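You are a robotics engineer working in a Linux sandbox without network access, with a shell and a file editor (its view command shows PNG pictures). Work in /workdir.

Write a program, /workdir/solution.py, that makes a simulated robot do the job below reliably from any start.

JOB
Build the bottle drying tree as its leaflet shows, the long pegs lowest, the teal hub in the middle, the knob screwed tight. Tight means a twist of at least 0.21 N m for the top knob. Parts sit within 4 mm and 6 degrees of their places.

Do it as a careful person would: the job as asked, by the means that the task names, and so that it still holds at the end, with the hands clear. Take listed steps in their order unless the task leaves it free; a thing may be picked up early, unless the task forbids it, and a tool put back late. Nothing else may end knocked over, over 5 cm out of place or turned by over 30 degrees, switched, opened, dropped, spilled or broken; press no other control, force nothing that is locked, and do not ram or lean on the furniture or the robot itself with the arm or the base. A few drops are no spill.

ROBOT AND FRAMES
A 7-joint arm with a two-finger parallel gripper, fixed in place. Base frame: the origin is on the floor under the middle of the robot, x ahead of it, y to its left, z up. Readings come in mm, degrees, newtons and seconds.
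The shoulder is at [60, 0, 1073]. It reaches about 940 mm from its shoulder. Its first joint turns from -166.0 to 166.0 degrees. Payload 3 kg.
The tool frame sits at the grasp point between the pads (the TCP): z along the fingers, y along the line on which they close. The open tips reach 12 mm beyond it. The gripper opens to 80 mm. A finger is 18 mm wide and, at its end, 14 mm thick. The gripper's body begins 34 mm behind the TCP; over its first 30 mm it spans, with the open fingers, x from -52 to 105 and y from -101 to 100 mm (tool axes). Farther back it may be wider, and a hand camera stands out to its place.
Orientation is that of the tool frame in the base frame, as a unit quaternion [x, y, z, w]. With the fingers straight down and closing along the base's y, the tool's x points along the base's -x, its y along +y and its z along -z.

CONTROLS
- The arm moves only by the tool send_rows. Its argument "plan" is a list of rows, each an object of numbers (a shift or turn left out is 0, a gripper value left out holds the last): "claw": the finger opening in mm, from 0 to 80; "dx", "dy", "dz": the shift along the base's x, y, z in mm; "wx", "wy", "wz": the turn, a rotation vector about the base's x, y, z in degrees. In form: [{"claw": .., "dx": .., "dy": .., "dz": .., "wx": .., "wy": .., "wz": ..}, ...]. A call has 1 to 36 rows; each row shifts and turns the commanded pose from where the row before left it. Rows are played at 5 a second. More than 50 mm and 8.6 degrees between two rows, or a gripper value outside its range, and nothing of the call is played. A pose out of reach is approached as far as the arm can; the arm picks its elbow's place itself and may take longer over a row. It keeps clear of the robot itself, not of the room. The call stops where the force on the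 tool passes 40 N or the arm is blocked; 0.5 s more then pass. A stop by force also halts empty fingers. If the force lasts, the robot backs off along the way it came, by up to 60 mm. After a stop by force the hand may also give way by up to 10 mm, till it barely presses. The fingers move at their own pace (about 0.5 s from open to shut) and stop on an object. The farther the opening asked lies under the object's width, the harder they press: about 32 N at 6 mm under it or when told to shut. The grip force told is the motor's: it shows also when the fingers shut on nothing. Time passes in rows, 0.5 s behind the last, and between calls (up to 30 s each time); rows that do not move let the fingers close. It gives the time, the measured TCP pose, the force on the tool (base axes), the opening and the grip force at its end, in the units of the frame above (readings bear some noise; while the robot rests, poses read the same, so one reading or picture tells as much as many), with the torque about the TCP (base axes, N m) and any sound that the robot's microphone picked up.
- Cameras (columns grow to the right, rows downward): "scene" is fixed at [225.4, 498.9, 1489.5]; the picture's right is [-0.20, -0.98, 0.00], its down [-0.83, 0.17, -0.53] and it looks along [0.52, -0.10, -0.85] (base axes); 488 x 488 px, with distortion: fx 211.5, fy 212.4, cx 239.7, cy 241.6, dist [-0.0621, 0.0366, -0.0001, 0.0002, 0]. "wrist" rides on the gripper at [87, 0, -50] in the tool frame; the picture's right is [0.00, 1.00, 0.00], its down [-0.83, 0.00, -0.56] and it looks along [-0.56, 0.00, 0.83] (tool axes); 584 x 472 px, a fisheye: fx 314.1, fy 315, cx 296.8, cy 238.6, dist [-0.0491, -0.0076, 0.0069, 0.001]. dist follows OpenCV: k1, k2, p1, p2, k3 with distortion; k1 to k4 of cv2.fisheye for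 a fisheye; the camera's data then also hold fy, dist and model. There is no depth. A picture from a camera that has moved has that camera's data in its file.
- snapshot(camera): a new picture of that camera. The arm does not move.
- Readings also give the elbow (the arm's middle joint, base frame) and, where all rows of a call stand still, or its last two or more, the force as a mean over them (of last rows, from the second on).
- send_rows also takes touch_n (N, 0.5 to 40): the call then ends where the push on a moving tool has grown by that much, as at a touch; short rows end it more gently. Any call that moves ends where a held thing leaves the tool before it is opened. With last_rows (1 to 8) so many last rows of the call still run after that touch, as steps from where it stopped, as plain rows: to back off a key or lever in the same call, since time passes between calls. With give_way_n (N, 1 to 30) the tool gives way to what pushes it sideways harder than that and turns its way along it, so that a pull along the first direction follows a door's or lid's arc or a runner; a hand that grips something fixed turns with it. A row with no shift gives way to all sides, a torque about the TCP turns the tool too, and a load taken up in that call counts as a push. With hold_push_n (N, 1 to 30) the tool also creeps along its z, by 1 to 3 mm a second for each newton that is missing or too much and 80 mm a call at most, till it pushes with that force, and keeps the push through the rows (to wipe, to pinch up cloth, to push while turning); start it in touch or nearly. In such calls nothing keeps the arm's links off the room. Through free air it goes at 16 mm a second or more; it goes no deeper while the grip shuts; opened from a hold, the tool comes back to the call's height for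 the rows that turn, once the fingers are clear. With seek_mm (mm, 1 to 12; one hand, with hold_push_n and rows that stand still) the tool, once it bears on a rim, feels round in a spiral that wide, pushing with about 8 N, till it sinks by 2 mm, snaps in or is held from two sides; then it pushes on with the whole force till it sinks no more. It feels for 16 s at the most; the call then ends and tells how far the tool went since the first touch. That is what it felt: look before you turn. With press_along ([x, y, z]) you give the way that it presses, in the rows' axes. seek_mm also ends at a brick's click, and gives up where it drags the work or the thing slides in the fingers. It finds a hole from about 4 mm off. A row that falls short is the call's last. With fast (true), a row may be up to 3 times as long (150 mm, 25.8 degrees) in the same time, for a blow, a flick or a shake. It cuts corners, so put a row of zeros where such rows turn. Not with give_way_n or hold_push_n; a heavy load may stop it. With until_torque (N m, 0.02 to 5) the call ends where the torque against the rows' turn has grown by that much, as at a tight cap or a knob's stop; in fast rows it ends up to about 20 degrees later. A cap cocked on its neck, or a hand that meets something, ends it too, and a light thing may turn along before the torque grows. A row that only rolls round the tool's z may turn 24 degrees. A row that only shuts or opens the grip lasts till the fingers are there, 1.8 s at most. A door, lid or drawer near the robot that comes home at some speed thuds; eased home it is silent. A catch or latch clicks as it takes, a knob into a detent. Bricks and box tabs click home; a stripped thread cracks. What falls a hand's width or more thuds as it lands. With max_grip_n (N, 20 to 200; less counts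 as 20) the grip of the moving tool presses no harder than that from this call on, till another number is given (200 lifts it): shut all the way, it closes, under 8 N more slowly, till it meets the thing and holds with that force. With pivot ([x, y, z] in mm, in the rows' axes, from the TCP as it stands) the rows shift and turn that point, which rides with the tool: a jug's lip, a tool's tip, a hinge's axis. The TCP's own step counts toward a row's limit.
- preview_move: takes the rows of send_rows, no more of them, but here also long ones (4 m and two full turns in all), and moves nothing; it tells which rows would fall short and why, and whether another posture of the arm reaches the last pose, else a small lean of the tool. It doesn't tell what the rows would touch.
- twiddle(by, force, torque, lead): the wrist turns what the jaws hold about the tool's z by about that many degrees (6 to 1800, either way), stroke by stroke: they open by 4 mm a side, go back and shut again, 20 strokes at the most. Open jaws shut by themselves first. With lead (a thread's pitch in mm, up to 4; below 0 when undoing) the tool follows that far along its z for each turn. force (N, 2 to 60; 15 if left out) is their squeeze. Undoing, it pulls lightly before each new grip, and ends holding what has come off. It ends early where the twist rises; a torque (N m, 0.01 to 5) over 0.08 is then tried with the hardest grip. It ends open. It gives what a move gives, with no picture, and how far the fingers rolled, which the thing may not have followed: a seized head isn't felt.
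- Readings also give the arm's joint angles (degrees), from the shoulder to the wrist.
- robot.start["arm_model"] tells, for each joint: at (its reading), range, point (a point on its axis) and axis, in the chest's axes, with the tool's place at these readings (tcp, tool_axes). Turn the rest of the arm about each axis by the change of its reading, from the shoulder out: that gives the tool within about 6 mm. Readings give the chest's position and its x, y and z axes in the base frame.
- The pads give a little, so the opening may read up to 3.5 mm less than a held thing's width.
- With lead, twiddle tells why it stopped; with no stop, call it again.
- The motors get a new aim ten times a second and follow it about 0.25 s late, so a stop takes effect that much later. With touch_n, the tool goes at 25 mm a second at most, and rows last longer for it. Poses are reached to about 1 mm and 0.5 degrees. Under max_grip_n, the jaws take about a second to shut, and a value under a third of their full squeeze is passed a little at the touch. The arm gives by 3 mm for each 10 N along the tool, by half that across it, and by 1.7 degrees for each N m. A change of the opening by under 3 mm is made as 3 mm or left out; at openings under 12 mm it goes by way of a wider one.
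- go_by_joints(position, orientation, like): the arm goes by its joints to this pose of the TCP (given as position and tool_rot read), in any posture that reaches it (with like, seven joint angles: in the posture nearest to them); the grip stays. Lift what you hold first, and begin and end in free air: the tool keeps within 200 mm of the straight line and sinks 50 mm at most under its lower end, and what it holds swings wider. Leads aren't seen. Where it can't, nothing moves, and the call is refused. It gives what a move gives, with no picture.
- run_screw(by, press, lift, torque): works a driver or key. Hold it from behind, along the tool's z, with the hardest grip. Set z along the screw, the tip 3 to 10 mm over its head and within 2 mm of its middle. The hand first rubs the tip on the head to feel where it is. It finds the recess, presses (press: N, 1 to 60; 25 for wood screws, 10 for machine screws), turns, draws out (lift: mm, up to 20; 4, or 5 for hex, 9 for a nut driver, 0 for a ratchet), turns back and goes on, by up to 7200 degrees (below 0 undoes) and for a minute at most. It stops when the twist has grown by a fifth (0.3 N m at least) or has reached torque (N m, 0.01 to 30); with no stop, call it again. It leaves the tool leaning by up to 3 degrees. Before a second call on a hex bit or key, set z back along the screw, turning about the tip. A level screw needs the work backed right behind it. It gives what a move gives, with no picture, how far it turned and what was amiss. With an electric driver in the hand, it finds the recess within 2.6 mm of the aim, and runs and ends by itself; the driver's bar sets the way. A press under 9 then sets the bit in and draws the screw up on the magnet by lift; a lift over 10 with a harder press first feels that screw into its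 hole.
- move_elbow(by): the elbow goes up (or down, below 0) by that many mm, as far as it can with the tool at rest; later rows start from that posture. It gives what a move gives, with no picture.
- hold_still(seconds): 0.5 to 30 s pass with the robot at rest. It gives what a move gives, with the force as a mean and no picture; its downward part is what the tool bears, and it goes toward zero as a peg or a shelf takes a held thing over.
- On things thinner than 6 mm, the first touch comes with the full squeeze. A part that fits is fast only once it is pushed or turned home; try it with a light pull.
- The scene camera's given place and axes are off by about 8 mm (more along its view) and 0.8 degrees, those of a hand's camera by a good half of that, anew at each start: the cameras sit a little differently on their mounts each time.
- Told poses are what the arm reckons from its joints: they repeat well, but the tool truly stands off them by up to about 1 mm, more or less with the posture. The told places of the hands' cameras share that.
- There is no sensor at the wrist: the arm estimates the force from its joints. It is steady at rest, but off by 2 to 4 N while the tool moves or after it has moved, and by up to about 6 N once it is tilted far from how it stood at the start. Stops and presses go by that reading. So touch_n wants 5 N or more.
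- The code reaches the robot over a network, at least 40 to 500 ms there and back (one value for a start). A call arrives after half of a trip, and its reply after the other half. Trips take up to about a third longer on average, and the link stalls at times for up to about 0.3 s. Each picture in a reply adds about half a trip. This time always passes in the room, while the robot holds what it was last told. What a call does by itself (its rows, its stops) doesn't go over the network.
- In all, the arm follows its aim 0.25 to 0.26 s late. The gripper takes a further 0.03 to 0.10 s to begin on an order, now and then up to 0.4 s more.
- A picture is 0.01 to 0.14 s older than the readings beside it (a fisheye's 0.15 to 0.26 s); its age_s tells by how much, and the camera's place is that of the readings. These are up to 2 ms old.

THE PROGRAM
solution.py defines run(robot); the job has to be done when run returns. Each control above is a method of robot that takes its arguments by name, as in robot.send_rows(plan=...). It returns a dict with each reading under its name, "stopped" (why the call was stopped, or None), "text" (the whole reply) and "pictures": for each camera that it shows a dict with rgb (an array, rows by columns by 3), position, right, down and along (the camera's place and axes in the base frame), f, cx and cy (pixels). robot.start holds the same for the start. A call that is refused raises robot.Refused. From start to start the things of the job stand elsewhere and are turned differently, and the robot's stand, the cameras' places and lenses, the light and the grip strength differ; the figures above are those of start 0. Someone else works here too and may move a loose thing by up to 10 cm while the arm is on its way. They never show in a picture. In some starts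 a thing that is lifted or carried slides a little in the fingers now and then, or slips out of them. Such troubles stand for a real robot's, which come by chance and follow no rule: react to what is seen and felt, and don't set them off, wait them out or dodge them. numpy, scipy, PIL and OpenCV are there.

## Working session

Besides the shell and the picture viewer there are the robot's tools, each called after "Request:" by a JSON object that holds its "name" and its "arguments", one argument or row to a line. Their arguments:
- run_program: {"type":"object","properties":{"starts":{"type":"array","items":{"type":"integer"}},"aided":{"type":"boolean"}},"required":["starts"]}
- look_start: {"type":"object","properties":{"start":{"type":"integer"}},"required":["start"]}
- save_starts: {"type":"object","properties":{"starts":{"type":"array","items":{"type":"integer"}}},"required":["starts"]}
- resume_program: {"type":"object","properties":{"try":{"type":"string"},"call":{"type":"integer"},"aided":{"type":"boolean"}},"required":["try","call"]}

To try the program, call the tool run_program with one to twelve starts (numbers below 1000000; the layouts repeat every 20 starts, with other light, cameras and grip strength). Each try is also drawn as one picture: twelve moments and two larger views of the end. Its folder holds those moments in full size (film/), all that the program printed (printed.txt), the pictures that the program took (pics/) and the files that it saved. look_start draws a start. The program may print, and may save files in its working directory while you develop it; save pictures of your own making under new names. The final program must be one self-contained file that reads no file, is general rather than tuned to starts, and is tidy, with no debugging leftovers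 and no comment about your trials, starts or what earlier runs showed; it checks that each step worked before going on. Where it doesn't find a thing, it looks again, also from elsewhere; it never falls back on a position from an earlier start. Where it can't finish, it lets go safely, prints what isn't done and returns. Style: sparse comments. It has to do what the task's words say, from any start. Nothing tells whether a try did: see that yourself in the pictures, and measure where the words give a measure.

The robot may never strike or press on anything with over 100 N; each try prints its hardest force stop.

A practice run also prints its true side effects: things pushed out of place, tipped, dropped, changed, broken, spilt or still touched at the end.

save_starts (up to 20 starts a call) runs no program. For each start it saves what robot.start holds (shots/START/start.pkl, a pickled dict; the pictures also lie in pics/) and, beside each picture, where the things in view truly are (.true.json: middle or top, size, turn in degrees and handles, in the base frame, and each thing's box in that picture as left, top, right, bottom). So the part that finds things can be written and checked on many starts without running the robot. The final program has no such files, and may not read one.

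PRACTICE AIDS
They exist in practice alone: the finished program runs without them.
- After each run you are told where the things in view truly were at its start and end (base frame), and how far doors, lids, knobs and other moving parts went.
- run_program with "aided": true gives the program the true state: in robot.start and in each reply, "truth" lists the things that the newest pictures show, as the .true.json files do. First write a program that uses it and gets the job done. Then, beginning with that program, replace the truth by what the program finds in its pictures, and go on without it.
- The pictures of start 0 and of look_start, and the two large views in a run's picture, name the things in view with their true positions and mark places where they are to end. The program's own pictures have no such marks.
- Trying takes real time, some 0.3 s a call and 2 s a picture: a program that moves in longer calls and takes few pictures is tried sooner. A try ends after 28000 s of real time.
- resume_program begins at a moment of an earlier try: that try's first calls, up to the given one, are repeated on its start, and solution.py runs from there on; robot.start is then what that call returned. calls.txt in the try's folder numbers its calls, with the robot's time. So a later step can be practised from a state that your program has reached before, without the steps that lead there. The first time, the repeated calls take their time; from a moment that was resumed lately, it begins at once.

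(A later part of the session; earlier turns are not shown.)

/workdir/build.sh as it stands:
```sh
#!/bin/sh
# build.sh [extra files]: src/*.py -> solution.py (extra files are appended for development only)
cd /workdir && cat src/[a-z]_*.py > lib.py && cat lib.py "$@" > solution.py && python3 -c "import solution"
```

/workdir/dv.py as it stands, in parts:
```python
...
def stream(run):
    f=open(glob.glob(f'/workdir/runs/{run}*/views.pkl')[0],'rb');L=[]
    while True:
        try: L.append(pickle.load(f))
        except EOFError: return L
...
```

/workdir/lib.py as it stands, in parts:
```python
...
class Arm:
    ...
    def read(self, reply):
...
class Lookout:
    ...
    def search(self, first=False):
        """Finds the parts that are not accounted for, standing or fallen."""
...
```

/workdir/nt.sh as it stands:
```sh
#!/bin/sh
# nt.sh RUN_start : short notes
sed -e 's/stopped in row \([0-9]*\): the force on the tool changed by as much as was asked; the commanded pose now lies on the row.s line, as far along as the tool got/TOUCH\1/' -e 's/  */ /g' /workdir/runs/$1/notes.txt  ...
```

Request:
{"name": "run_program", "arguments": {
  "starts": [147,141,126,152,153,154,155,156],
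  "aided": true
}}

```text
start 147: the program ran to its end; ended at 790 s after 285 calls; force stops 0; side effects: none; picture: runs/027_start147/film.png
truly, at the start (base frame, mm): long peg middle [81.0, 605.0, 824.0], turned -45.0 degrees; long peg middle [113.0, 573.0, 824.0], turned -45.0 degrees; long peg middle [113.0, 636.0, 824.0], turned -45.0 degrees; long peg middle [145.0, 605.0, 824.0], turned -45.0 degrees; peg hub middle [261.0, 585.0, 788.0], turned 58.0 degrees; short peg middle [442.0, 173.0, 807.0], turned -45.0 degrees; short peg middle [474.0, 142.0, 807.0], turned -45.0 degrees; short peg middle [474.0, 205.0, 807.0], turned -45.0 degrees; short peg middle [506.0, 173.0, 807.0], turned -45.0 degrees; peg hub middle [287.0, 231.0, 788.0], turned 54.0 degrees; short peg middle [505.0, 237.0, 807.0], turned -45.0 degrees; short peg middle [537.0, 205.0, 807.0], turned -45.0 degrees; short peg middle [537.0, 269.0, 807.0], turned -45.0 degrees; short peg middle [569.0, 237.0, 807.0], turned -45.0 degrees; peg hub middle [138.0, 456.0, 788.0], turned -45.0 degrees; top knob middle [470.0, 329.0, 773.0], turned -45.0 degrees
truly, at the end (base frame, mm): long peg middle [304.0, 390.0, 845.0], turned -122.0 degrees; long peg middle [395.0, 479.0, 845.0], turned -45.0 degrees; long peg middle [394.0, 389.0, 845.0], turned -127.0 degrees; long peg middle [305.0, 480.0, 845.0], turned -31.0 degrees; peg hub middle [349.0, 435.0, 914.0], turned 45.0 degrees; short peg middle [386.0, 397.0, 935.0], turned -59.0 degrees; short peg middle [312.0, 472.0, 935.0], turned 49.0 degrees; short peg middle [312.0, 398.0, 935.0], turned -54.0 degrees; short peg middle [387.0, 472.0, 935.0], turned 107.0 degrees; peg hub middle [349.0, 435.0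, 862.0], turned 45.0 degrees; short peg middle [297.0, 435.0, 883.0], turned 3.0 degrees; short peg middle [402.0, 434.0, 883.0], turned -41.0 degrees; short peg middle [349.0, 382.0, 883.0], turned -105.0 degrees; short peg middle [350.0, 487.0, 883.0], turned 39.0 degrees; peg hub middle [350.0, 435.0, 810.0], turned -46.0 degrees; top knob middle [349.0, 435.0, 951.0], turned 80.0 degrees
The drying tree is built and its knob is tight.

start 141: the program ran to its end; ended at 795 s after 278 calls; force stops 0; side effects: none; picture: runs/027_start141/film.png
truly, at the start (base frame, mm): long peg middle [152.0, 746.0, 824.0], turned -45.0 degrees; long peg middle [184.0, 714.0, 824.0], turned -45.0 degrees; long peg middle [184.0, 778.0, 824.0], turned -45.0 degrees; long peg middle [216.0, 746.0, 824.0], turned -45.0 degrees; peg hub middle [311.0, 714.0, 788.0], turned -45.0 degrees; short peg middle [513.0, 315.0, 807.0], turned -45.0 degrees; short peg middle [544.0, 283.0, 807.0], turned -45.0 degrees; short peg middle [544.0, 346.0, 807.0], turned -45.0 degrees; short peg middle [576.0, 315.0, 807.0], turned -45.0 degrees; peg hub middle [446.0, 349.0, 788.0], turned -60.0 degrees; short peg middle [576.0, 378.0, 807.0], turned -45.0 degrees; short peg middle [608.0, 346.0, 807.0], turned -45.0 degrees; short peg middle [608.0, 410.0, 807.0], turned -45.0 degrees; short peg middle [640.0, 378.0, 807.0], turned -45.0 degrees; peg hub middle [209.0, 598.0, 788.0], turned -45.0 degrees; top knob middle [544.0, 515.0, 773.0], turned 165.0 degrees
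truly, at the end (base frame, mm): long peg middle [375.0, 534.0, 845.0], turned -81.0 degrees; long peg middle [464.0, 531.0, 845.0], turned -127.0 degrees; long peg middle [377.0, 623.0, 845.0], turned -42.0 degrees; peg hub middle [421.0, 577.0, 914.0], turned -46.0 degrees; short peg middle [383.0, 540.0, 935.0], turned -55.0 degrees; short peg middle [457.0, 539.0, 935.0], turned -38.0 degrees; short peg middle [459.0, 613.0, 935.0], turned 96.0 degrees; short peg middle [384.0, 615.0, 935.0], turned 93.0 degrees; peg hub middle [421.0, 577.0, 862.0], turned -46.0 degrees; short peg middle [420.0, 524.0, 883.0], turned -102.0 degrees; short peg middle [368.0, 578.0, 883.0], turned -16.0 degrees; short peg middle [422.0, 629.0, 883.0], turned 87.0 degrees; short peg middle [474.0, 575.0, 883.0], turned 165.0 degrees; peg hub middle [420.0, 577.0, 810.0], turned -46.0 degrees; top knob middle [420.0, 577.0, 951.0], turned 43.0 degrees; drip dish middle [420.0, 577.0, 857.0], turned -46.0 degrees
The drying tree is built and its knob is tight.

start 126: the program ran to its end; ended at 783 s after 274 calls; force stops 0; side effects: none; picture: runs/027_start126/film.png
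truly, at the start (base frame, mm): long peg middle [187.0, 781.0, 824.0], turned -45.0 degrees; long peg middle [219.0, 750.0, 824.0], turned -45.0 degrees; long peg middle [219.0, 813.0, 824.0], turned -45.0 degrees; long peg middle [251.0, 781.0, 824.0], turned -45.0 degrees; peg hub middle [346.0, 750.0, 788.0], turned -45.0 degrees; short peg middle [548.0, 350.0, 807.0], turned -45.0 degrees; short peg middle [580.0, 318.0, 807.0], turned -45.0 degrees; short peg middle [580.0, 382.0, 807.0], turned -45.0 degrees; short peg middle [612.0, 350.0, 807.0], turned -45.0 degrees; peg hub middle [483.0, 291.0, 788.0], turned -133.0 degrees; short peg middle [612.0, 414.0, 807.0], turned -45.0 degrees; short peg middle [643.0, 382.0, 807.0], turned -45.0 degrees; short peg middle [643.0, 445.0, 807.0], turned -45.0 degrees; short peg middle [675.0, 414.0, 807.0], turned -45.0 degrees; peg hub middle [244.0, 633.0, 788.0], turned -45.0 degrees; top knob middle [606.0, 547.0, 773.0], turned 48.0 degrees
truly, at the end (base frame, mm): long peg middle [410.0, 568.0, 845.0], turned -150.0 degrees; long peg middle [502.0, 656.0, 845.0], turned -96.0 degrees; long peg middle [500.0, 566.0, 845.0], turned -145.0 degrees; long peg middle [412.0, 658.0, 845.0], turned -60.0 degrees; peg hub middle [456.0, 612.0, 914.0], turned -45.0 degrees; short peg middle [493.0, 575.0, 935.0], turned 17.0 degrees; short peg middle [457.0, 665.0, 883.0], turned -76.0 degrees; short peg middle [419.0, 650.0, 935.0], turned 94.0 degrees; short peg middle [509.0, 611.0, 883.0], turned -63.0 degrees; peg hub middle [456.0, 612.0, 862.0], turned 45.0 degrees; short peg middle [418.0, 575.0, 935.0], turned -36.0 degrees; short peg middle [493.0, 649.0, 935.0], turned -95.0 degrees; short peg middle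 [456.0, 559.0, 883.0], turned -93.0 degrees; short peg middle [404.0, 612.0, 883.0], turned 61.0 degrees; peg hub middle [456.0, 612.0, 810.0], turned -46.0 degrees; top knob middle [456.0, 612.0, 951.0], turned -33.0 degrees
The drying tree is built and its knob is tight.

start 152: the program ran to its end; ended at 929 s after 292 calls; force stops 0; side effects: none; picture: runs/027_start152/film.png
truly, at the start (base frame, mm): long peg middle [222.0, 675.0, 824.0], turned -45.0 degrees; long peg middle [254.0, 644.0, 824.0], turned -45.0 degrees; long peg middle [254.0, 707.0, 824.0], turned -45.0 degrees; long peg middle [286.0, 675.0, 824.0], turned -45.0 degrees; peg hub middle [382.0, 644.0, 788.0], turned -45.0 degrees; short peg middle [583.0, 244.0, 807.0], turned -45.0 degrees; short peg middle [615.0, 212.0, 807.0], turned -45.0 degrees; short peg middle [615.0, 276.0, 807.0], turned -45.0 degrees; short peg middle [647.0, 244.0, 807.0], turned -45.0 degrees; peg hub middle [444.0, 275.0, 788.0], turned -33.0 degrees; short peg middle [647.0, 308.0, 807.0], turned -45.0 degrees; short peg middle [679.0, 276.0, 807.0], turned -45.0 degrees; short peg middle [679.0, 340.0, 807.0], turned -45.0 degrees; short peg middle [711.0, 308.0, 807.0], turned -45.0 degrees; peg hub middle [253.0, 474.0, 788.0], turned -154.0 degrees; top knob middle [632.0, 437.0, 773.0], turned -42.0 degrees
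truly, at the end (base frame, mm): long peg middle [536.0, 552.0, 845.0], turned -36.0 degrees; long peg middle [447.0, 461.0, 845.0], turned -94.0 degrees; long peg middle [536.0, 462.0, 845.0], turned -107.0 degrees; long peg middle [446.0, 551.0, 845.0], turned -30.0 degrees; peg hub middle [491.0, 507.0, 914.0], turned -45.0 degrees; short peg middle [454.0, 469.0, 935.0], turned -54.0 degrees; short peg middle [528.0, 469.0, 935.0], turned -52.0 degrees; short peg middle [529.0, 543.0, 935.0], turned 98.0 degrees; short peg middle [454.0, 544.0, 935.0], turned 17.0 degrees; peg hub middle [492.0, 506.0, 862.0], turned 44.0 degrees; short peg middle [490.0, 454.0, 883.0], turned -95.0 degrees; short peg middle [439.0, 507.0, 883.0], turned 53.0 degrees; short peg middle [493.0, 559.0, 883.0], turned 75.0 degrees; short peg middle [544.0, 505.0, 883.0], turned 179.0 degrees; peg hub middle [491.0, 506.0, 810.0], turned -135.0 degrees; top knob middle [491.0, 506.0, 951.0], turned -125.0 degrees
The drying tree is built and its knob is tight.

start 153: the program ran to its end; ended at 1058 s after 339 calls; force stops 0; side effects: none; picture: runs/027_start153/film.png
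truly, at the start (base frame, mm): long peg middle [152.0, 675.0, 824.0], turned -45.0 degrees; long peg middle [184.0, 644.0, 824.0], turned -45.0 degrees; long peg middle [184.0, 707.0, 824.0], turned -45.0 degrees; long peg middle [215.0, 675.0, 824.0], turned -45.0 degrees; peg hub middle [311.0, 644.0, 788.0], turned -45.0 degrees; short peg middle [513.0, 244.0, 807.0], turned -45.0 degrees; short peg middle [544.0, 212.0, 807.0], turned -45.0 degrees; short peg middle [544.0, 276.0, 807.0], turned -45.0 degrees; short peg middle [576.0, 244.0, 807.0], turned -45.0 degrees; peg hub middle [451.0, 209.0, 788.0], turned -150.0 degrees; short peg middle [576.0, 308.0, 807.0], turned -45.0 degrees; short peg middle [608.0, 276.0, 807.0], turned -45.0 degrees; short peg middle [608.0, 340.0, 807.0], turned -45.0 degrees; short peg middle [640.0, 308.0, 807.0], turned -45.0 degrees; peg hub middle [208.0, 527.0, 788.0], turned -45.0 degrees; top knob middle [532.0, 435.0, 773.0], turned -119.0 degrees
truly, at the end (base frame, mm): long peg middle [465.0, 551.0, 845.0], turned -36.0 degrees; long peg middle [376.0, 461.0, 845.0], turned -78.0 degrees; long peg middle [465.0, 461.0, 845.0], turned -126.0 degrees; long peg middle [375.0, 551.0, 845.0], turned -30.0 degrees; peg hub middle [420.0, 506.0, 914.0], turned -45.0 degrees; short peg middle [383.0, 469.0, 935.0], turned -54.0 degrees; short peg middle [458.0, 469.0, 935.0], turned -59.0 degrees; short peg middle [458.0, 544.0, 935.0], turned 85.0 degrees; short peg middle [383.0, 543.0, 935.0], turned 17.0 degrees; peg hub middle [420.0, 506.0, 862.0], turned -46.0 degrees; short peg middle [473.0, 506.0, 883.0], turned 52.0 degrees; short peg middle [368.0, 507.0, 883.0], turned 49.0 degrees; short peg middle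 [420.0, 453.0, 883.0], turned -103.0 degrees; short peg middle [421.0, 559.0, 883.0], turned 130.0 degrees; peg hub middle [420.0, 506.0, 810.0], turned -45.0 degrees; top knob middle [420.0, 506.0, 951.0], turned -137.0 degrees
The drying tree is built and its knob is tight.

start 154: the program ran to its end; ended at 885 s after 289 calls; force stops 0; side effects: none; picture: runs/027_start154/film.png
truly, at the start (base frame, mm): long peg middle [152.0, 605.0, 824.0], turned -45.0 degrees; long peg middle [184.0, 573.0, 824.0], turned -45.0 degrees; long peg middle [184.0, 636.0, 824.0], turned -45.0 degrees; long peg middle [215.0, 605.0, 824.0], turned -45.0 degrees; peg hub middle [311.0, 573.0, 788.0], turned -45.0 degrees; short peg middle [513.0, 173.0, 807.0], turned -45.0 degrees; short peg middle [544.0, 142.0, 807.0], turned -45.0 degrees; short peg middle [544.0, 205.0, 807.0], turned -45.0 degrees; short peg middle [576.0, 173.0, 807.0], turned -45.0 degrees; peg hub middle [352.0, 246.0, 788.0], turned 5.0 degrees; short peg middle [576.0, 237.0, 807.0], turned -45.0 degrees; short peg middle [608.0, 205.0, 807.0], turned -45.0 degrees; short peg middle [608.0, 269.0, 807.0], turned -45.0 degrees; short peg middle [640.0, 237.0, 807.0], turned -45.0 degrees; peg hub middle [208.0, 456.0, 788.0], turned -45.0 degrees; top knob middle [587.0, 382.0, 773.0], turned 6.0 degrees
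truly, at the end (base frame, mm): long peg middle [376.0, 390.0, 845.0], turned -121.0 degrees; long peg middle [376.0, 480.0, 845.0], turned -31.0 degrees; long peg middle [466.0, 480.0, 845.0], turned -17.0 degrees; long peg middle [465.0, 390.0, 845.0], turned -107.0 degrees; peg hub middle [420.0, 436.0, 914.0], turned -45.0 degrees; short peg middle [457.0, 398.0, 935.0], turned -50.0 degrees; short peg middle [383.0, 473.0, 935.0], turned 36.0 degrees; short peg middle [383.0, 398.0, 935.0], turned -36.0 degrees; short peg middle [458.0, 473.0, 935.0], turned 131.0 degrees; peg hub middle [420.0, 435.0, 862.0], turned 45.0 degrees; short peg middle [368.0, 435.0, 883.0], turned 4.0 degrees; short peg middle [473.0, 435.0, 883.0], turned 62.0 degrees; short peg middle [420.0, 383.0, 883.0], turned -89.0 degrees; short peg middle [420.0, 488.0, 883.0], turned 144.0 degrees; peg hub middle [421.0, 435.0, 810.0], turned -45.0 degrees; top knob middle [421.0, 435.0, 951.0], turned 4.0 degrees
The drying tree is built and its knob is tight.

start 155: the program ran to its end; ended at 818 s after 280 calls; force stops 0; side effects: none; picture: runs/027_start155/film.png
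truly, at the start (base frame, mm): long peg middle [222.0, 746.0, 824.0], turned -45.0 degrees; long peg middle [254.0, 714.0, 824.0], turned -45.0 degrees; long peg middle [254.0, 778.0, 824.0], turned -45.0 degrees; long peg middle [286.0, 746.0, 824.0], turned -45.0 degrees; peg hub middle [382.0, 714.0, 788.0], turned -45.0 degrees; short peg middle [583.0, 315.0, 807.0], turned -45.0 degrees; short peg middle [615.0, 283.0, 807.0], turned -45.0 degrees; short peg middle [615.0, 347.0, 807.0], turned -45.0 degrees; short peg middle [647.0, 315.0, 807.0], turned -45.0 degrees; peg hub middle [479.0, 320.0, 788.0], turned -91.0 degrees; short peg middle [647.0, 379.0, 807.0], turned -45.0 degrees; short peg middle [679.0, 347.0, 807.0], turned -45.0 degrees; short peg middle [679.0, 410.0, 807.0], turned -45.0 degrees; short peg middle [710.0, 379.0, 807.0], turned -45.0 degrees; peg hub middle [251.0, 538.0, 788.0], turned 81.0 degrees; top knob middle [652.0, 499.0, 773.0], turned -71.0 degrees
truly, at the end (base frame, mm): long peg middle [446.0, 532.0, 845.0], turned -150.0 degrees; long peg middle [447.0, 622.0, 845.0], turned -46.0 degrees; long peg middle [536.0, 531.0, 845.0], turned -108.0 degrees; peg hub middle [491.0, 577.0, 914.0], turned -45.0 degrees; short peg middle [528.0, 539.0, 935.0], turned 1.0 degrees; short peg middle [492.0, 629.0, 883.0], turned -76.0 degrees; short peg middle [454.0, 614.0, 935.0], turned 72.0 degrees; short peg middle [544.0, 576.0, 883.0], turned -63.0 degrees; peg hub middle [491.0, 577.0, 862.0], turned -136.0 degrees; short peg middle [454.0, 540.0, 935.0], turned -54.0 degrees; short peg middle [529.0, 614.0, 935.0], turned -95.0 degrees; short peg middle [491.0, 524.0, 883.0], turned -91.0 degrees; short peg middle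 [439.0, 577.0, 883.0], turned 53.0 degrees; peg hub middle [491.0, 577.0, 810.0], turned -45.0 degrees; top knob middle [491.0, 577.0, 951.0], turned -137.0 degrees; drip dish middle [491.0, 577.0, 857.0], turned -45.0 degrees
The drying tree is built and its knob is tight.

start 156: the program ran to its end; ended at 789 s after 282 calls; force stops 0; side effects: none; picture: runs/027_start156/film.png
truly, at the start (base frame, mm): long peg middle [223.0, 675.0, 824.0], turned -45.0 degrees; long peg middle [255.0, 643.0, 824.0], turned -45.0 degrees; long peg middle [255.0, 707.0, 824.0], turned -45.0 degrees; long peg middle [286.0, 675.0, 824.0], turned -45.0 degrees; peg hub middle [382.0, 643.0, 788.0], turned -45.0 degrees; short peg middle [583.0, 244.0, 807.0], turned -45.0 degrees; short peg middle [615.0, 212.0, 807.0], turned -45.0 degrees; short peg middle [615.0, 276.0, 807.0], turned -45.0 degrees; short peg middle [647.0, 244.0, 807.0], turned -45.0 degrees; peg hub middle [482.0, 260.0, 788.0], turned -108.0 degrees; short peg middle [647.0, 308.0, 807.0], turned -45.0 degrees; short peg middle [679.0, 276.0, 807.0], turned -45.0 degrees; short peg middle [679.0, 339.0, 807.0], turned -45.0 degrees; short peg middle [711.0, 308.0, 807.0], turned -45.0 degrees; peg hub middle [279.0, 527.0, 788.0], turned -45.0 degrees; top knob middle [625.0, 400.0, 773.0], turned 87.0 degrees
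truly, at the end (base frame, mm): long peg middle [536.0, 551.0, 845.0], turned -36.0 degrees; long peg middle [447.0, 461.0, 845.0], turned -94.0 degrees; long peg middle [537.0, 461.0, 845.0], turned -107.0 degrees; long peg middle [447.0, 550.0, 845.0], turned -43.0 degrees; peg hub middle [492.0, 506.0, 914.0], turned -45.0 degrees; short peg middle [454.0, 469.0, 935.0], turned -54.0 degrees; short peg middle [529.0, 469.0, 935.0], turned -47.0 degrees; short peg middle [529.0, 543.0, 935.0], turned 85.0 degrees; short peg middle [455.0, 543.0, 935.0], turned 36.0 degrees; peg hub middle [492.0, 506.0, 862.0], turned -135.0 degrees; short peg middle [492.0, 453.0, 883.0], turned -93.0 degrees; short peg middle [439.0, 506.0, 883.0], turned 53.0 degrees; short peg middle [545.0, 506.0, 883.0], turned 81.0 degrees; short peg middle [492.0, 559.0, 883.0], turned 104.0 degrees; peg hub middle [492.0, 506.0, 810.0], turned -45.0 degrees; top knob middle [491.0, 506.0, 951.0], turned -157.0 degrees
The drying tree is built and its knob is tight.
```

```bash
cd /workdir; for s in 147 141 126 152 153 154 155 156; do echo == $s; ./nt.sh 027_start$s 120 | grep -E "askew|TROUBLE|put Rest|carr|tightened|sound|heard" | cut -d' ' -f3- | tr '\n' '|'; echo; done
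```

```text
== 147
97 v15 put Rest [-147.4 79.8 0. ]|238 v32 askew 0 0.24 abs -0.6 4 pegs -0.8|399 v53 askew 1 2.58 abs 1.8 4 pegs 1.6|401 v54 askew 1 0.72 abs -0.1 4 pegs -0.3|403 v55 askew 1 0.52 abs -0.3 4 pegs -0.3|570 v76 askew 2 1.18 abs 0.4 4 pegs 0.4|572 v77 askew 2 -0.03 abs -0.8 4 pegs -0.6|v85 tightened True|
== 141
91 v15 put Rest [ 127.2 -127.4 0. ]|229 v32 askew 0 0.49 abs 0.4 4 pegs 0.2|389 v53 askew 1 0.82 abs 0.8 4 pegs 0.8|390 v54 askew 1 -0.05 abs -0.1 4 pegs 0.0|550 v75 askew 2 0.31 abs 0.3 4 pegs 0.4|v85 tightened False|
== 126
92 v15 put Rest [ 76.8 -149. 0. ]|234 v32 askew 0 -0.57 abs -1.0 4 pegs -1.1|400 v53 askew 1 -0.14 abs -0.5 4 pegs -0.5|574 v74 askew 2 0.50 abs 0.1 4 pegs 0.2|v82 tightened True|
== 152
113 v15 put Rest [ 62.1 -165.4 0. ]|276 v32 askew 0 1.06 abs 1.7 4 pegs 1.5|279 v33 askew 0 0.59 abs 1.3 4 pegs 1.1|478 v54 askew 1 -2.35 abs -1.7 4 pegs -1.6|482 v55 askew 1 -0.61 abs 0.1 4 pegs 0.0|v76 askew 2 2.87 abs 3.6 4 pegs 3.1|v77 askew 2 1.19 abs 1.9 4 pegs 1.4|v78 askew 2 -0.25 abs 0.4 4 pegs -0.2|v91 tightened True|
== 153
65 v10 TROUBLE Trouble('the white hub slipped out of the fingers')|168 v24 put Rest [ 59.9 -166.2 0. ]|200 v27 put Rest [-166.1 60.3 0. ]|362 v44 askew 0 0.55 abs 0.5 4 pegs 0.2|571 v67 askew 1 -0.16 abs -0.2 4 pegs -0.5|594 v71 TROUBLE Trouble('the white hub was no longer where it had been')|v99 askew 2 0.39 abs 0.3 4 pegs 0.4|v107 tightened False|
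== 154
107 v15 put Rest [ 92.9 -162.1 0. ]|263 v32 askew 0 -2.26 abs -1.9 4 pegs -2.3|266 v33 askew 0 -0.90 abs -0.6 4 pegs -0.6|269 v34 askew 0 -0.15 abs 0.2 4 pegs -0.3|468 v57 askew 1 -1.04 abs -0.7 4 pegs -1.1|471 v58 askew 1 -0.15 abs 0.2 4 pegs 0.0|v79 askew 2 0.03 abs 0.4 4 pegs -0.4|v87 tightened True|
== 155
101 v15 put Rest [ 77.1 -148.8 0. ]|248 v32 askew 0 1.05 abs 0.8 4 pegs 1.0|250 v33 askew 0 -0.48 abs -0.7 4 pegs -0.5|421 v54 askew 1 -2.56 abs -2.8 4 pegs -3.0|424 v55 askew 1 -0.29 abs -0.5 4 pegs -0.3|v76 askew 2 -0.04 abs -0.3 4 pegs -0.2|v84 tightened True|
== 156
99 v15 put Rest [-166.4 59.5 0. ]|233 v32 askew 0 0.05 abs 0.3 4 pegs 0.5|403 v53 askew 1 -1.38 abs -1.2 4 pegs -1.4|404 v54 askew 1 -0.11 abs 0.1 4 pegs -0.0|560 v75 askew 2 -0.46 abs -0.2 4 pegs -0.4|v83 tightened False|
```

```bash
cd /workdir && for s in 141 153 156 126; do echo == $s; ./nt.sh 027_start$s 200 | sed -n '/take knob/,$p' | grep -A40 "put Seat" | grep -E "twist|torque|tightened|followed|refit knob|rolled|! " | tail -14; tail -22 runs/027_start$s/calls.txt | tr '\n' ';'; echo; done; ls runs/017*
```

```text
== 141
1136 583 v82 ! None [1.5 0.8 1. ] [421.1 576. 958.6] 48.10 940.00 q3 5
1138 647 v83 followed [-0. 0.4 -0.2]
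1138 647 v83 refit knob 1 [ 0.3 -0.2 0.3] 0.1 s0.73 c0.90 true d[ 1.4 -1.5 -0.1] yaw -24
1285 650 v83 ! None [-0.7 -0.1 -0.1] [421.2 576.3 954.9] 47.60 960.00 q3 4
1287 714 v84 followed [-0.1 1. -0.2]
1287 714 v84 refit knob 1 [ 0. -0.2 0.9] 0.1 s0.80 c0.89 true d[ 1.2 -1.6 0.4] yaw 4
1382 718 v84 ! the twist at the wrist rose to the torque asked for [-1. 2.7 1.4] [420.9 576. 954.8] 48.90 245.00 q3 29
1385 752 v85 followed [ 0.2 0.4 -0.4]
1385 752 v85 refit knob 1 [ 0.1 -0.1 -0.4] 0.1 s0.68 c0.67 true d[0.1 1.3 0.4] yaw 20
1433 766 v85 tightened False
1473 768 v85 ! the twist at the wrist rose to the torque asked for [-0.3 0.7 3. ] [419.6 575.8 953.5] 47.30 0.00 q3 18
1475 780 v86 followed [-0.6 0.3 -0.5]
1475 780 v86 refit knob 1 [ 0.1 0.3 -0.1] 0.0 s0.80 c0.99 true d[0.2 1.1 0.8] yaw -1
1493 795 v89 followed [-0.3 0.3 -0.2]
257 713.8 s twiddle;258 713.9 s snapshot;259 717.7 s send_rows;260 752.0 s twiddle;261 752.1 s snapshot;262 754.7 s send_rows;263 756.2 s send_rows;264 758.0 s send_rows;265 765.4 s send_rows;266 766.2 s send_rows;267 767.8 s send_rows;268 779.8 s twiddle;269 779.9 s snapshot;270 781.6 s send_rows;271 783.5 s send_rows;272 786.3 s send_rows;273 786.4 s snapshot;274 790.9 s send_rows;275 791.0 s snapshot;276 792.1 s move_elbow;277 794.9 s send_rows;278 795.0 s snapshot;
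== 153
1413 838 v104 ! None [0.3 1.3 1.2] [420.3 506.1 958.4] 47.80 940.00 q3 10
1416 900 v105 followed [-0.1 0.7 -0.5]
1416 900 v105 refit knob 1 [ 0.4 -0.1 0.9] 0.1 s0.73 c0.91 true d[ 1.1 -1.7 -0.4] yaw -20
1567 905 v105 ! None [1.3 0.7 1.1] [420.3 506. 955.6] 48.10 960.00 q3 9
1569 967 v106 followed [-0.2 0.5 0. ]
1569 967 v106 refit knob 1 [ 0.2 -0.1 0. ] 0.1 s0.76 c0.92 true d[ 0.8 -1.6 -0.3] yaw 9
1661 972 v106 ! the twist at the wrist rose to the torque asked for [1.5 1. 1.8] [420.1 505.9 954.5] 48.10 244.00 q3 30
1663 1006 v107 followed [-0.2 -0.1 -0.5]
1663 1006 v107 refit knob 1 [ 0.4 -0.1 0.1] 0.0 s0.78 c0.70 true d[-0.1 1.1 0.3] yaw 21
1713 1023 v107 tightened False
1741 1025 v107 ! the twist at the wrist rose to the torque asked for [1.1 1.4 2.3] [419.9 505.9 954. ] 47.30 1.00 q3 21
1743 1037 v108 followed [-0.6 0.4 -0.5]
1743 1037 v108 refit knob 1 [ 0.1 -0. 0.1] 0.0 s0.78 c0.99 true d[0.9 0.3 0.4] yaw -2
1758 1057 v111 followed [-0.4 0.2 -0.4]
318 967.7 s snapshot;319 972.0 s send_rows;320 1006.4 s twiddle;321 1006.8 s snapshot;322 1009.7 s send_rows;323 1011.5 s send_rows;324 1013.6 s send_rows;325 1021.8 s send_rows;326 1022.9 s send_rows;327 1024.9 s send_rows;328 1036.9 s twiddle;329 1037.3 s snapshot;330 1039.5 s send_rows;331 1041.7 s send_rows;332 1042.9 s move_elbow;333 1046.3 s send_rows;334 1046.7 s snapshot;335 1051.8 s send_rows;336 1052.2 s snapshot;337 1053.8 s move_elbow;338 1056.9 s send_rows;339 1057.3 s snapshot;
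== 156
1106 584 v80 ! None [ 3.6 -0.5 0.2] [491.8 505.1 957.9] 48.60 940.00 q3 -1
1108 644 v81 followed [ 0.6 0.7 -0.3]
1108 644 v81 refit knob 1 [0.1 0.2 0.6] 0.0 s0.71 c0.86 true d[ 0.3 -1.2 0.3] yaw -44
1244 648 v81 ! None [1.4 0.7 1.5] [491.8 504.8 954.7] 48.30 970.00 q3 1
1246 709 v82 followed [ 0.4 0.9 -0.2]
1246 709 v82 refit knob 1 [ 0.1 -0. 0. ] 0.0 s0.72 c0.90 true d[ 0.3 -1.1 0.6] yaw -22
1340 713 v82 ! the twist at the wrist rose to the torque asked for [ 2.1 -0.9 0.4] [491.6 505.3 952.5] 48.30 254.00 q3 29
1342 746 v83 followed [ 0.7 -0.6 -0. ]
1342 746 v83 refit knob 1 [ 0.2 -0.2 0.8] 0.2 s0.78 c0.81 true d[-0.7 1.1 0.9] yaw -1
1392 760 v83 tightened False
1426 762 v83 ! the twist at the wrist rose to the torque asked for [3. 1.3 0.2] [491.4 505.5 953.3] 47.10 0.00 q3 20
1428 773 v84 followed [ 0. 0. -0.3]
1428 773 v84 refit knob 1 [ 0.1 -0.1 0.1] 0.1 s0.76 c0.83 true d[0.1 1. 1. ] yaw -22
1447 789 v87 followed [ 0.5 0.3 -0.4]
261 709.2 s snapshot;262 713.3 s send_rows;263 746.3 s twiddle;264 746.4 s snapshot;265 748.7 s send_rows;266 749.7 s send_rows;267 751.4 s send_rows;268 759.2 s send_rows;269 760.4 s send_rows;270 762.0 s send_rows;271 773.3 s twiddle;272 773.4 s snapshot;273 774.9 s send_rows;274 776.5 s send_rows;275 777.4 s move_elbow;276 780.7 s send_rows;277 780.8 s snapshot;278 785.3 s send_rows;279 785.3 s snapshot;280 786.3 s move_elbow;281 789.1 s send_rows;282 789.1 s snapshot;
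== 126
1011 583 v76 refit knob 1 [ 2.6 -0.8 0.1] 0.0 s0.83 c1.00 true d[-0.5 0.3 0.1] yaw 2
1043 597 v78 ! TOUCH h=7.8 [-1.7 0.8 2.2] [457.6 611.4 963.7] 30.00 q3 10
1222 599 v79 ! None [-0.8 -1.3 0.2] [456.1 611.5 959.5] 46.10 1120.00 q3 -6
1224 663 v80 followed [-0.5 0.6 -0.1]
1224 663 v80 refit knob 1 [-1.7 -0.5 -0.1] 0.1 s0.81 c0.91 true d[ 0.5 -0.4 -0.2] yaw -11
1391 667 v80 ! None [-1.2 -2. 1.3] [455.8 611.8 954.5] 47.20 960.00 q3 -1
1394 730 v81 followed [-0.3 0.5 -0.2]
1394 730 v81 refit knob 1 [-0. -0. -0.5] 0.0 s0.82 c0.88 true d[ 0.9 -0.4 0.1] yaw 17
1460 734 v81 ! the twist at the wrist rose to the torque asked for [-0.8 -2.9 0.8] [456. 611.8 953.5] 48.40 64.00 q3 26
1461 756 v82 followed [ 0.3 -0.2 -0.2]
1461 756 v82 refit knob 1 [ 0. -0. 0.2] 0.0 s0.74 c0.75 true d[-0.9 2.1 -0.1] yaw 33
1499 762 v82 ! stopped in row 22: the torque grew by the amount asked; the commanded pose is now the measured one [-1.2 -1.1 0.7] [455.7 610.3 956. ] 30.00 q3 20
1502 768 v82 tightened True
1522 783 v85 followed [ 0.5 0.6 -0.9]
253 663.2 s twiddle;254 663.3 s snapshot;255 667.4 s send_rows;256 730.2 s twiddle;257 730.3 s snapshot;258 734.0 s send_rows;259 756.5 s twiddle;260 756.6 s snapshot;261 759.0 s send_rows;262 759.9 s send_rows;263 761.6 s send_rows;264 767.3 s send_rows;265 768.3 s send_rows;266 769.2 s send_rows;267 770.8 s send_rows;268 771.7 s move_elbow;269 775.5 s send_rows;270 775.5 s snapshot;271 780.2 s send_rows;272 780.3 s snapshot;273 783.2 s send_rows;274 783.2 s snapshot;
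calls.txt
film
film.png
pics
printed.txt
solution.py
```

```bash
cd /workdir && echo "rows at which the torque stop came:"; grep -ho "stopped in row [0-9]*: the torque" runs/0{18,19,20,21,23,24,25,27}_*/notes.txt | awk '{print $4+0}' | sort -n | uniq -c | tr '\n' ' '; echo; echo "False count: $(grep -h 'tightened False' runs/*/notes.txt | wc -l)"; for f in $(grep -l "tightened False" runs/*/notes.txt); do echo -n "$f: "; grep -A3 "tightened False" $f | grep -E "twist|None" | awk '{print $(NF-2)}' | tr '\n' ' '; grep followed $f | tail -1 | cut -c14-; done; cat runs/017*/printed.txt | cut -c1-200 | tail -40
```

```text
rows at which the torque stop came:
      5 3       2 4       6 5       2 6       5 7       2 8       8 9       1 11       2 12       3 13       2 14       2 15       2 16       1 17       1 18       1 19       1 20       1 22 
False count: 8
runs/020_start89/notes.txt: 0.00 runs/020_start90/notes.txt: 1.00 runs/020_start94/notes.txt: 0.00 runs/021_start101/notes.txt: 2.00    followed [-0.6  0.  -0.5]
runs/021_start109/notes.txt: 17.00    followed [-0.2 -0.  -0.7]
runs/027_start141/notes.txt: 0.00    followed [-0.3  0.3 -0.2]
runs/027_start153/notes.txt: 1.00 1   followed [-0.4  0.2 -0.4]
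runs/027_start156/notes.txt: 0.00    followed [ 0.5  0.3 -0.4]
start [455.9, 399.7, 956.6] q7 98.0 F [0.6, 0.6, -0.6] M [-0.28, 0.18, -0.11] gap 47.1 0.0 None [] None [('peg ', -46.0, 810.0), ('peg ', -135.0, 862.0), ('peg ', -43.0, 914.0), ('top ', -87.0, 952.0)
tw [456.3, 399.7, 955.5] q7 -8.5 F [-0.61, -0.13, 1.03] M [-0.28, 0.15, -0.18] gap 46.5 0.0 the twist at the wrist rose to the torque asked for [] 287.0 [('peg ', -46.0, 810.0), ('peg ', -135.0, 862.0
pic [456.3, 399.7, 955.5] q7 -8.5 F [-0.61, -0.13, 1.05] M [-0.32, 0.13, -0.19] gap 46.5 0.0 None [] None [('peg ', -46.0, 810.0), ('peg ', -135.0, 862.0), ('peg ', -43.0, 914.0), ('top ', -38.0, 951.
back [456.1, 400.1, 955.5] q7 -96.9 F [0.4, -0.6, 0.4] M [-0.41, 0.23, 0.02] gap 46.5 0.0 None [] None [('peg ', -46.0, 810.0), ('peg ', -135.0, 862.0), ('peg ', -43.0, 914.0), ('top ', -38.0, 951.0)]
shut [455.9, 399.6, 955.4] q7 -96.8 F [-0.98, -2.13, 0.72] M [-0.14, 0.16, -0.05] gap 30.6 28.4 None [] None [('peg ', -46.0, 810.0), ('peg ', -135.0, 862.0), ('peg ', -43.0, 914.0), ('top ', -38.0, 9
push [455.9, 399.7, 955.4] q7 -96.6 F [-3.26, -4.46, 11.37] M [-0.51, 0.28, -0.03] gap 30.6 28.2 None [] None [('peg ', -46.0, 810.0), ('peg ', -135.0, 862.0), ('peg ', -43.0, 914.0), ('top ', -38.0, 
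turn 0.15 [456.3, 399.3, 955.2] q7 -91.2 F [0.9, 0.5, 0.5] M [-0.19, 0.41, 0.18] gap 30.0 28.1 stopped in row 6: the torque grew by the amount asked; the commanded p [] None [('peg ', -46.0, 810.0), (
  still [456.3, 399.3, 955.2] q7 -91.2 F [0.06, -1.26, 1.23] M [-0.42, 0.35, 0.02] gap 30.0 27.9 None [] None [('peg ', -46.0, 810.0), ('peg ', -135.0, 862.0), ('peg ', -43.0, 914.0), ('top ', -39.0, 
  open [456.4, 399.3, 955.2] q7 -91.1 F [0.36, -1.11, 0.39] M [-0.22, 0.44, 0.07] gap 42.0 0.0 None [] None [('peg ', -46.0, 810.0), ('peg ', -135.0, 862.0), ('peg ', -43.0, 914.0), ('top ', -39.0, 95
  back [456.3, 399.5, 955.4] q7 -110.7 F [-0.1, 0.1, 0.0] M [-0.29, 0.09, -0.05] gap 42.0 0.1 None [] None [('peg ', -46.0, 810.0), ('peg ', -135.0, 862.0), ('peg ', -43.0, 914.0), ('top ', -39.0, 951
  shut [456.4, 399.4, 955.3] q7 -110.6 F [-0.27, -0.02, 0.37] M [-0.58, 0.14, -0.04] gap 31.2 27.7 None [] None [('peg ', -46.0, 810.0), ('peg ', -135.0, 862.0), ('peg ', -43.0, 914.0), ('top ', -39.0
turn 0.25 [456.4, 399.4, 955.2] q7 -103.1 F [-2.0, -2.1, 0.6] M [0.09, 0.13, -0.2] gap 31.2 28.1 stopped in row 6: the torque grew by the amount asked; the commanded p [] None [('peg ', -46.0, 810.0),
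  still [456.4, 399.4, 955.2] q7 -103.1 F [-0.48, -1.0, 0.36] M [-0.05, 0.27, 0.02] gap 31.2 28.0 None [] None [('peg ', -46.0, 810.0), ('peg ', -135.0, 862.0), ('peg ', -43.0, 914.0), ('top ', -46.0,
  open [456.4, 399.4, 955.2] q7 -103.1 F [-0.51, -0.98, -0.47] M [-0.09, 0.18, -0.04] gap 42.3 0.2 None [] None [('peg ', -46.0, 810.0), ('peg ', -135.0, 862.0), ('peg ', -43.0, 914.0), ('top ', -46.0
  back [456.2, 399.6, 955.5] q7 -123.2 F [1.2, 0.0, -0.2] M [-0.2, 0.36, -0.02] gap 42.3 0.0 None [] None [('peg ', -46.0, 810.0), ('peg ', -135.0, 862.0), ('peg ', -43.0, 914.0), ('top ', -46.0, 951.
  shut [456.3, 399.5, 955.4] q7 -122.7 F [1.06, -0.12, 0.09] M [-0.3, 0.25, -0.19] gap 30.6 28.2 None [] None [('peg ', -46.0, 810.0), ('peg ', -135.0, 862.0), ('peg ', -43.0, 914.0), ('top ', -46.0, 
turn 0.33 [456.8, 399.0, 954.7] q7 -103.1 F [0.0, 1.1, 0.5] M [-0.36, 0.25, -0.25] gap 30.0 27.1 stopped in row 15: the torque grew by the amount asked; the commanded  [] None [('peg ', -46.0, 810.0),
  still [456.8, 399.0, 954.7] q7 -103.2 F [0.2, 0.99, 0.77] M [-0.64, 0.46, -0.15] gap 30.0 26.8 None [] None [('peg ', -46.0, 810.0), ('peg ', -135.0, 862.0), ('peg ', -43.0, 914.0), ('top ', -60.0, 
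  open [456.8, 399.0, 954.8] q7 -103.3 F [0.21, 0.79, -0.11] M [-0.4, 0.25, 0.0] gap 42.0 0.1 None [] None [('peg ', -46.0, 810.0), ('peg ', -135.0, 862.0), ('peg ', -43.0, 914.0), ('top ', -60.0, 951
  back [456.8, 399.1, 954.9] q7 -123.3 F [-0.4, -0.2, -0.4] M [-0.41, 0.27, -0.11] gap 42.0 0.1 None [] None [('peg ', -46.0, 810.0), ('peg ', -135.0, 862.0), ('peg ', -43.0, 914.0), ('top ', -60.0, 9
  shut [456.8, 399.3, 954.9] q7 -123.1 F [-0.41, 0.85, -0.42] M [-0.24, 0.23, -0.23] gap 31.2 27.6 None [] None [('peg ', -46.0, 810.0), ('peg ', -135.0, 862.0), ('peg ', -43.0, 914.0), ('top ', -60.0
turn 0.45 [457.9, 397.1, 952.3] q7 -70.8 F [-1.1, -7.7, 11.3] M [-0.14, 0.15, 0.29] gap 30.0 28.3 None [] None [('peg ', -46.0, 810.0), ('peg ', -135.0, 862.0), ('peg ', -44.0, 914.0), ('top ', -94.0,
  still [457.9, 397.1, 952.3] q7 -70.6 F [-1.25, -7.43, 11.25] M [-0.07, 0.08, 0.2] gap 30.0 28.1 None [] None [('peg ', -46.0, 810.0), ('peg ', -135.0, 862.0), ('peg ', -44.0, 914.0), ('top ', -95.0,
  open [457.8, 397.0, 952.1] q7 -70.7 F [0.37, -0.3, -0.09] M [-0.16, 0.2, 0.0] gap 42.0 0.1 None [] None [('peg ', -46.0, 810.0), ('peg ', -135.0, 862.0), ('peg ', -44.0, 914.0), ('top ', -95.0, 951.
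  back [457.6, 399.4, 947.5] q7 -89.5 F [0.0, -1.3, 0.6] M [-0.32, 0.43, -0.08] gap 42.0 0.1 None [] None [('peg ', -46.0, 810.0), ('peg ', -135.0, 862.0), ('peg ', -44.0, 914.0), ('top ', -95.0, 951.
  shut [456.7, 399.0, 947.1] q7 -89.1 F [-0.77, -1.81, 0.17] M [-0.25, 0.33, -0.09] gap 34.8 27.8 None [] None [('peg ', -46.0, 810.0), ('peg ', -135.0, 862.0), ('peg ', -44.0, 914.0), ('top ', -95.0,
turn 0.60 [457.4, 396.9, 946.3] q7 -65.4 F [-1.2, -3.4, -0.3] M [-0.19, 0.4, 0.04] gap 35.1 27.9 stopped in row 18: the torque grew by the amount asked; the commanded  [] None [('peg ', -47.0, 810.0),
  still [457.4, 396.9, 946.3] q7 -65.4 F [-1.54, -3.54, 0.71] M [-0.23, 0.44, 0.05] gap 35.1 28.1 None [] None [('peg ', -47.0, 810.0), ('peg ', -136.0, 862.0), ('peg ', -45.0, 914.0), ('top ', -95.0,
  open [457.3, 396.8, 946.2] q7 -65.5 F [1.09, -0.44, -0.25] M [-0.21, 0.38, 0.06] gap 42.0 0.0 None [] None [('peg ', -47.0, 810.0), ('peg ', -136.0, 862.0), ('peg ', -45.0, 914.0), ('top ', -95.0, 9
  back [457.7, 397.6, 946.1] q7 -85.1 F [0.7, -1.3, 0.3] M [-0.08, 0.4, -0.04] gap 42.0 0.1 None [] None [('peg ', -47.0, 810.0), ('peg ', -136.0, 862.0), ('peg ', -45.0, 914.0), ('top ', -95.0, 951.0
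  shut [457.9, 397.7, 946.0] q7 -85.1 F [1.62, -1.27, 0.31] M [0.0, 0.45, -0.05] gap 34.8 28.0 None [] None [('peg ', -47.0, 810.0), ('peg ', -136.0, 862.0), ('peg ', -45.0, 914.0), ('top ', -95.0, 95
turn 0.90 [455.3, 400.1, 946.4] q7 -33.4 F [-6.8, 3.4, 11.3] M [-0.23, 0.45, 0.24] gap 34.8 28.1 None [] None [('peg ', -52.0, 810.0), ('peg ', -142.0, 862.0), ('peg ', -51.0, 914.0), ('top ', -100.0,
  still [455.4, 400.1, 946.4] q7 -33.3 F [-6.98, 3.37, 11.38] M [-0.25, 0.47, 0.18] gap 34.8 27.6 None [] None [('peg ', -52.0, 810.0), ('peg ', -142.0, 862.0), ('peg ', -51.0, 914.0), ('top ', -100.0
  open [455.2, 400.1, 946.2] q7 -33.2 F [0.72, 0.65, 0.7] M [-0.32, 0.34, -0.13] gap 41.7 0.0 None [] None [('peg ', -52.0, 810.0), ('peg ', -142.0, 862.0), ('peg ', -51.0, 914.0), ('top ', -100.0, 95
  back [457.4, 397.3, 941.3] q7 -52.1 F [1.0, 0.5, -0.1] M [-0.48, 0.37, -0.2] gap 41.7 0.0 None [] None [('peg ', -52.0, 810.0), ('peg ', -142.0, 862.0), ('peg ', -51.0, 914.0), ('top ', -100.0, 951.
  shut [457.6, 397.4, 941.1] q7 -52.0 F [1.13, 0.61, -0.16] M [-0.49, 0.34, -0.22] gap 35.4 27.7 None [] None [('peg ', -52.0, 810.0), ('peg ', -142.0, 862.0), ('peg ', -51.0, 914.0), ('top ', -100.0,
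```

```bash
cd /workdir && cat > t53.py <<'E'
from dv import *
import re
for d in sorted(glob.glob('runs/02[01457]_*')):
    try: N=open(d+'/notes.txt').read().split('\n')
    except: continue
    i=[k for k,l in enumerate(N) if 'tightened' in l]
    if not i: continue
    i=i[0];v=int(re.search(r' v(\d+) ',N[i]).group(1));m=re.search(r'row (\d+): the torque',N[i-1])
    tw=[l.split()[-3] for l in N[:i] if 'twist at' in l]
    L=stream(d.split('/')[1])
    def get(r,name,z):
        return [t for t in r['truth'] or [] if t['name']==name and abs(t['centre'][2]-z)<6]
    def last(rs,name,z):
        for r in rs[::-1]:
            g=get(r,name,z)
            if g: return g[0]
    a,b=last(L[:v+1],'top knob',951),last(L[v+1:],'top knob',951);ha,hb=last(L[:v+1],'peg hub',810),last(L[v+1:],'peg hub',810)
    if a and b: print(d[5:],'row',m and m.group(1),'rolled',tw,'knob',a['yaw'],'->',b['yaw'],'d %.0f'%((b['yaw']-a['yaw']+180)%360-180),'hub d %.0f'%(hb['yaw']-ha['yaw']),a['centre'][2],b['centre'][2])
print(b)
E
python3 t53.py
```

```text
020_start84 row 9 rolled ['157.00'] knob 76.0 -> 69.0 d -7 hub d 0 951.0 951.0
020_start85 row 3 rolled ['264.00'] knob -50.0 -> -53.0 d -3 hub d 0 951.0 951.0
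020_start86 row 9 rolled ['119.00'] knob 55.0 -> 49.0 d -6 hub d 0 951.0 951.0
020_start87 row 3 rolled ['264.00'] knob -116.0 -> -117.0 d -1 hub d 0 951.0 951.0
020_start88 row 7 rolled ['70.00', '2.00'] knob 144.0 -> 75.0 d -69 hub d -61 951.0 951.0
020_start89 row None rolled ['222.00'] knob -48.0 -> -57.0 d -9 hub d -1 951.0 951.0
020_start90 row None rolled ['169.00'] knob 13.0 -> 7.0 d -6 hub d 0 951.0 951.0
020_start91 row 19 rolled ['191.00'] knob 134.0 -> 118.0 d -16 hub d 0 951.0 951.0
020_start92 row 7 rolled ['86.00'] knob -49.0 -> -53.0 d -4 hub d 0 951.0 951.0
020_start94 row None rolled ['183.00'] knob -127.0 -> -133.0 d -6 hub d 0 951.0 951.0
021_start100 row 8 rolled ['147.00'] knob -59.0 -> -65.0 d -6 hub d 0 951.0 951.0
021_start101 row None rolled ['206.00'] knob 144.0 -> 133.0 d -11 hub d 0 951.0 951.0
021_start102 row 5 rolled ['254.00'] knob 90.0 -> 84.0 d -6 hub d 0 951.0 951.0
021_start103 row 7 rolled ['170.00'] knob 7.0 -> 1.0 d -6 hub d 0 951.0 951.0
021_start104 row 16 rolled ['234.00'] knob 76.0 -> 69.0 d -7 hub d 0 951.0 951.0
021_start108 row 13 rolled ['140.00'] knob -178.0 -> 173.0 d -9 hub d 0 951.0 951.0
021_start109 row None rolled ['214.00'] knob -2.0 -> -19.0 d -17 hub d 0 951.0 951.0
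021_start115 row 11 rolled ['134.00'] knob -64.0 -> -68.0 d -4 hub d 0 951.0 951.0
021_start96 row 13 rolled ['138.00'] knob -169.0 -> 176.0 d -15 hub d 0 951.0 951.0
021_start97 row 6 rolled ['140.00'] knob 34.0 -> 27.0 d -7 hub d 0 951.0 951.0
021_start98 row 5 rolled ['214.00'] knob 4.0 -> 4.0 d 0 hub d 0 951.0 951.0
021_start99 row 3 rolled ['248.00'] knob -118.0 -> -120.0 d -2 hub d 0 951.0 951.0
024_start126 row 6 rolled ['199.00'] knob 61.0 -> 57.0 d -4 hub d 0 951.0 951.0
024_start132 row 15 rolled ['63.00'] knob 50.0 -> 49.0 d -1 hub d 0 951.0 951.0
024_start133 row 9 rolled ['166.00'] knob -25.0 -> -37.0 d -12 hub d 0 951.0 951.0
024_start134 row 9 rolled ['268.00'] knob 30.0 -> 30.0 d 0 hub d 0 951.0 951.0
024_start135 row 7 rolled ['64.00'] knob -69.0 -> -78.0 d -9 hub d 0 951.0 951.0
024_start139 row 3 rolled ['88.00'] knob 34.0 -> 31.0 d -3 hub d 0 951.0 951.0
025_start126 row 3 rolled ['192.00'] knob 42.0 -> 42.0 d 0 hub d 0 951.0 951.0
025_start132 row 9 rolled ['64.00'] knob 75.0 -> 64.0 d -11 hub d 0 951.0 951.0
025_start135 row 5 rolled ['64.00'] knob -57.0 -> -61.0 d -4 hub d 0 951.0 951.0
025_start136 row 13 rolled ['205.00'] knob 175.0 -> 166.0 d -9 hub d 0 951.0 951.0
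025_start137 row 9 rolled ['251.00'] knob 168.0 -> 155.0 d -13 hub d 0 951.0 951.0
025_start139 row 4 rolled ['269.00'] knob -35.0 -> -39.0 d -4 hub d 0 951.0 951.0
027_start126 row 22 rolled ['64.00'] knob -12.0 -> -33.0 d -21 hub d 0 951.0 951.0
027_start141 row None rolled ['245.00'] knob 65.0 -> 43.0 d -22 hub d -1 951.0 951.0
027_start147 row 15 rolled ['104.00'] knob 80.0 -> 80.0 d 0 hub d 0 951.0 951.0
027_start152 row 18 rolled ['1076.00'] knob -115.0 -> -125.0 d -10 hub d -1 951.0 951.0
027_start153 row None rolled ['244.00'] knob -114.0 -> -137.0 d -23 hub d -1 951.0 951.0
027_start154 row 14 rolled ['141.00'] knob 23.0 -> 4.0 d -19 hub d 0 951.0 951.0
027_start155 row 5 rolled ['63.00'] knob -132.0 -> -137.0 d -5 hub d 0 951.0 951.0
027_start156 row None rolled ['254.00'] knob -136.0 -> -157.0 d -21 hub d 0 951.0 951.0
{'name': 'top knob', 'centre': [491.0, 506.0, 951.0], 'size': [32.0, 30.0, 22.0], 'yaw': -157.0, 'tilt': 0, 'foot_top_z': [940.0, 962.0]}
```

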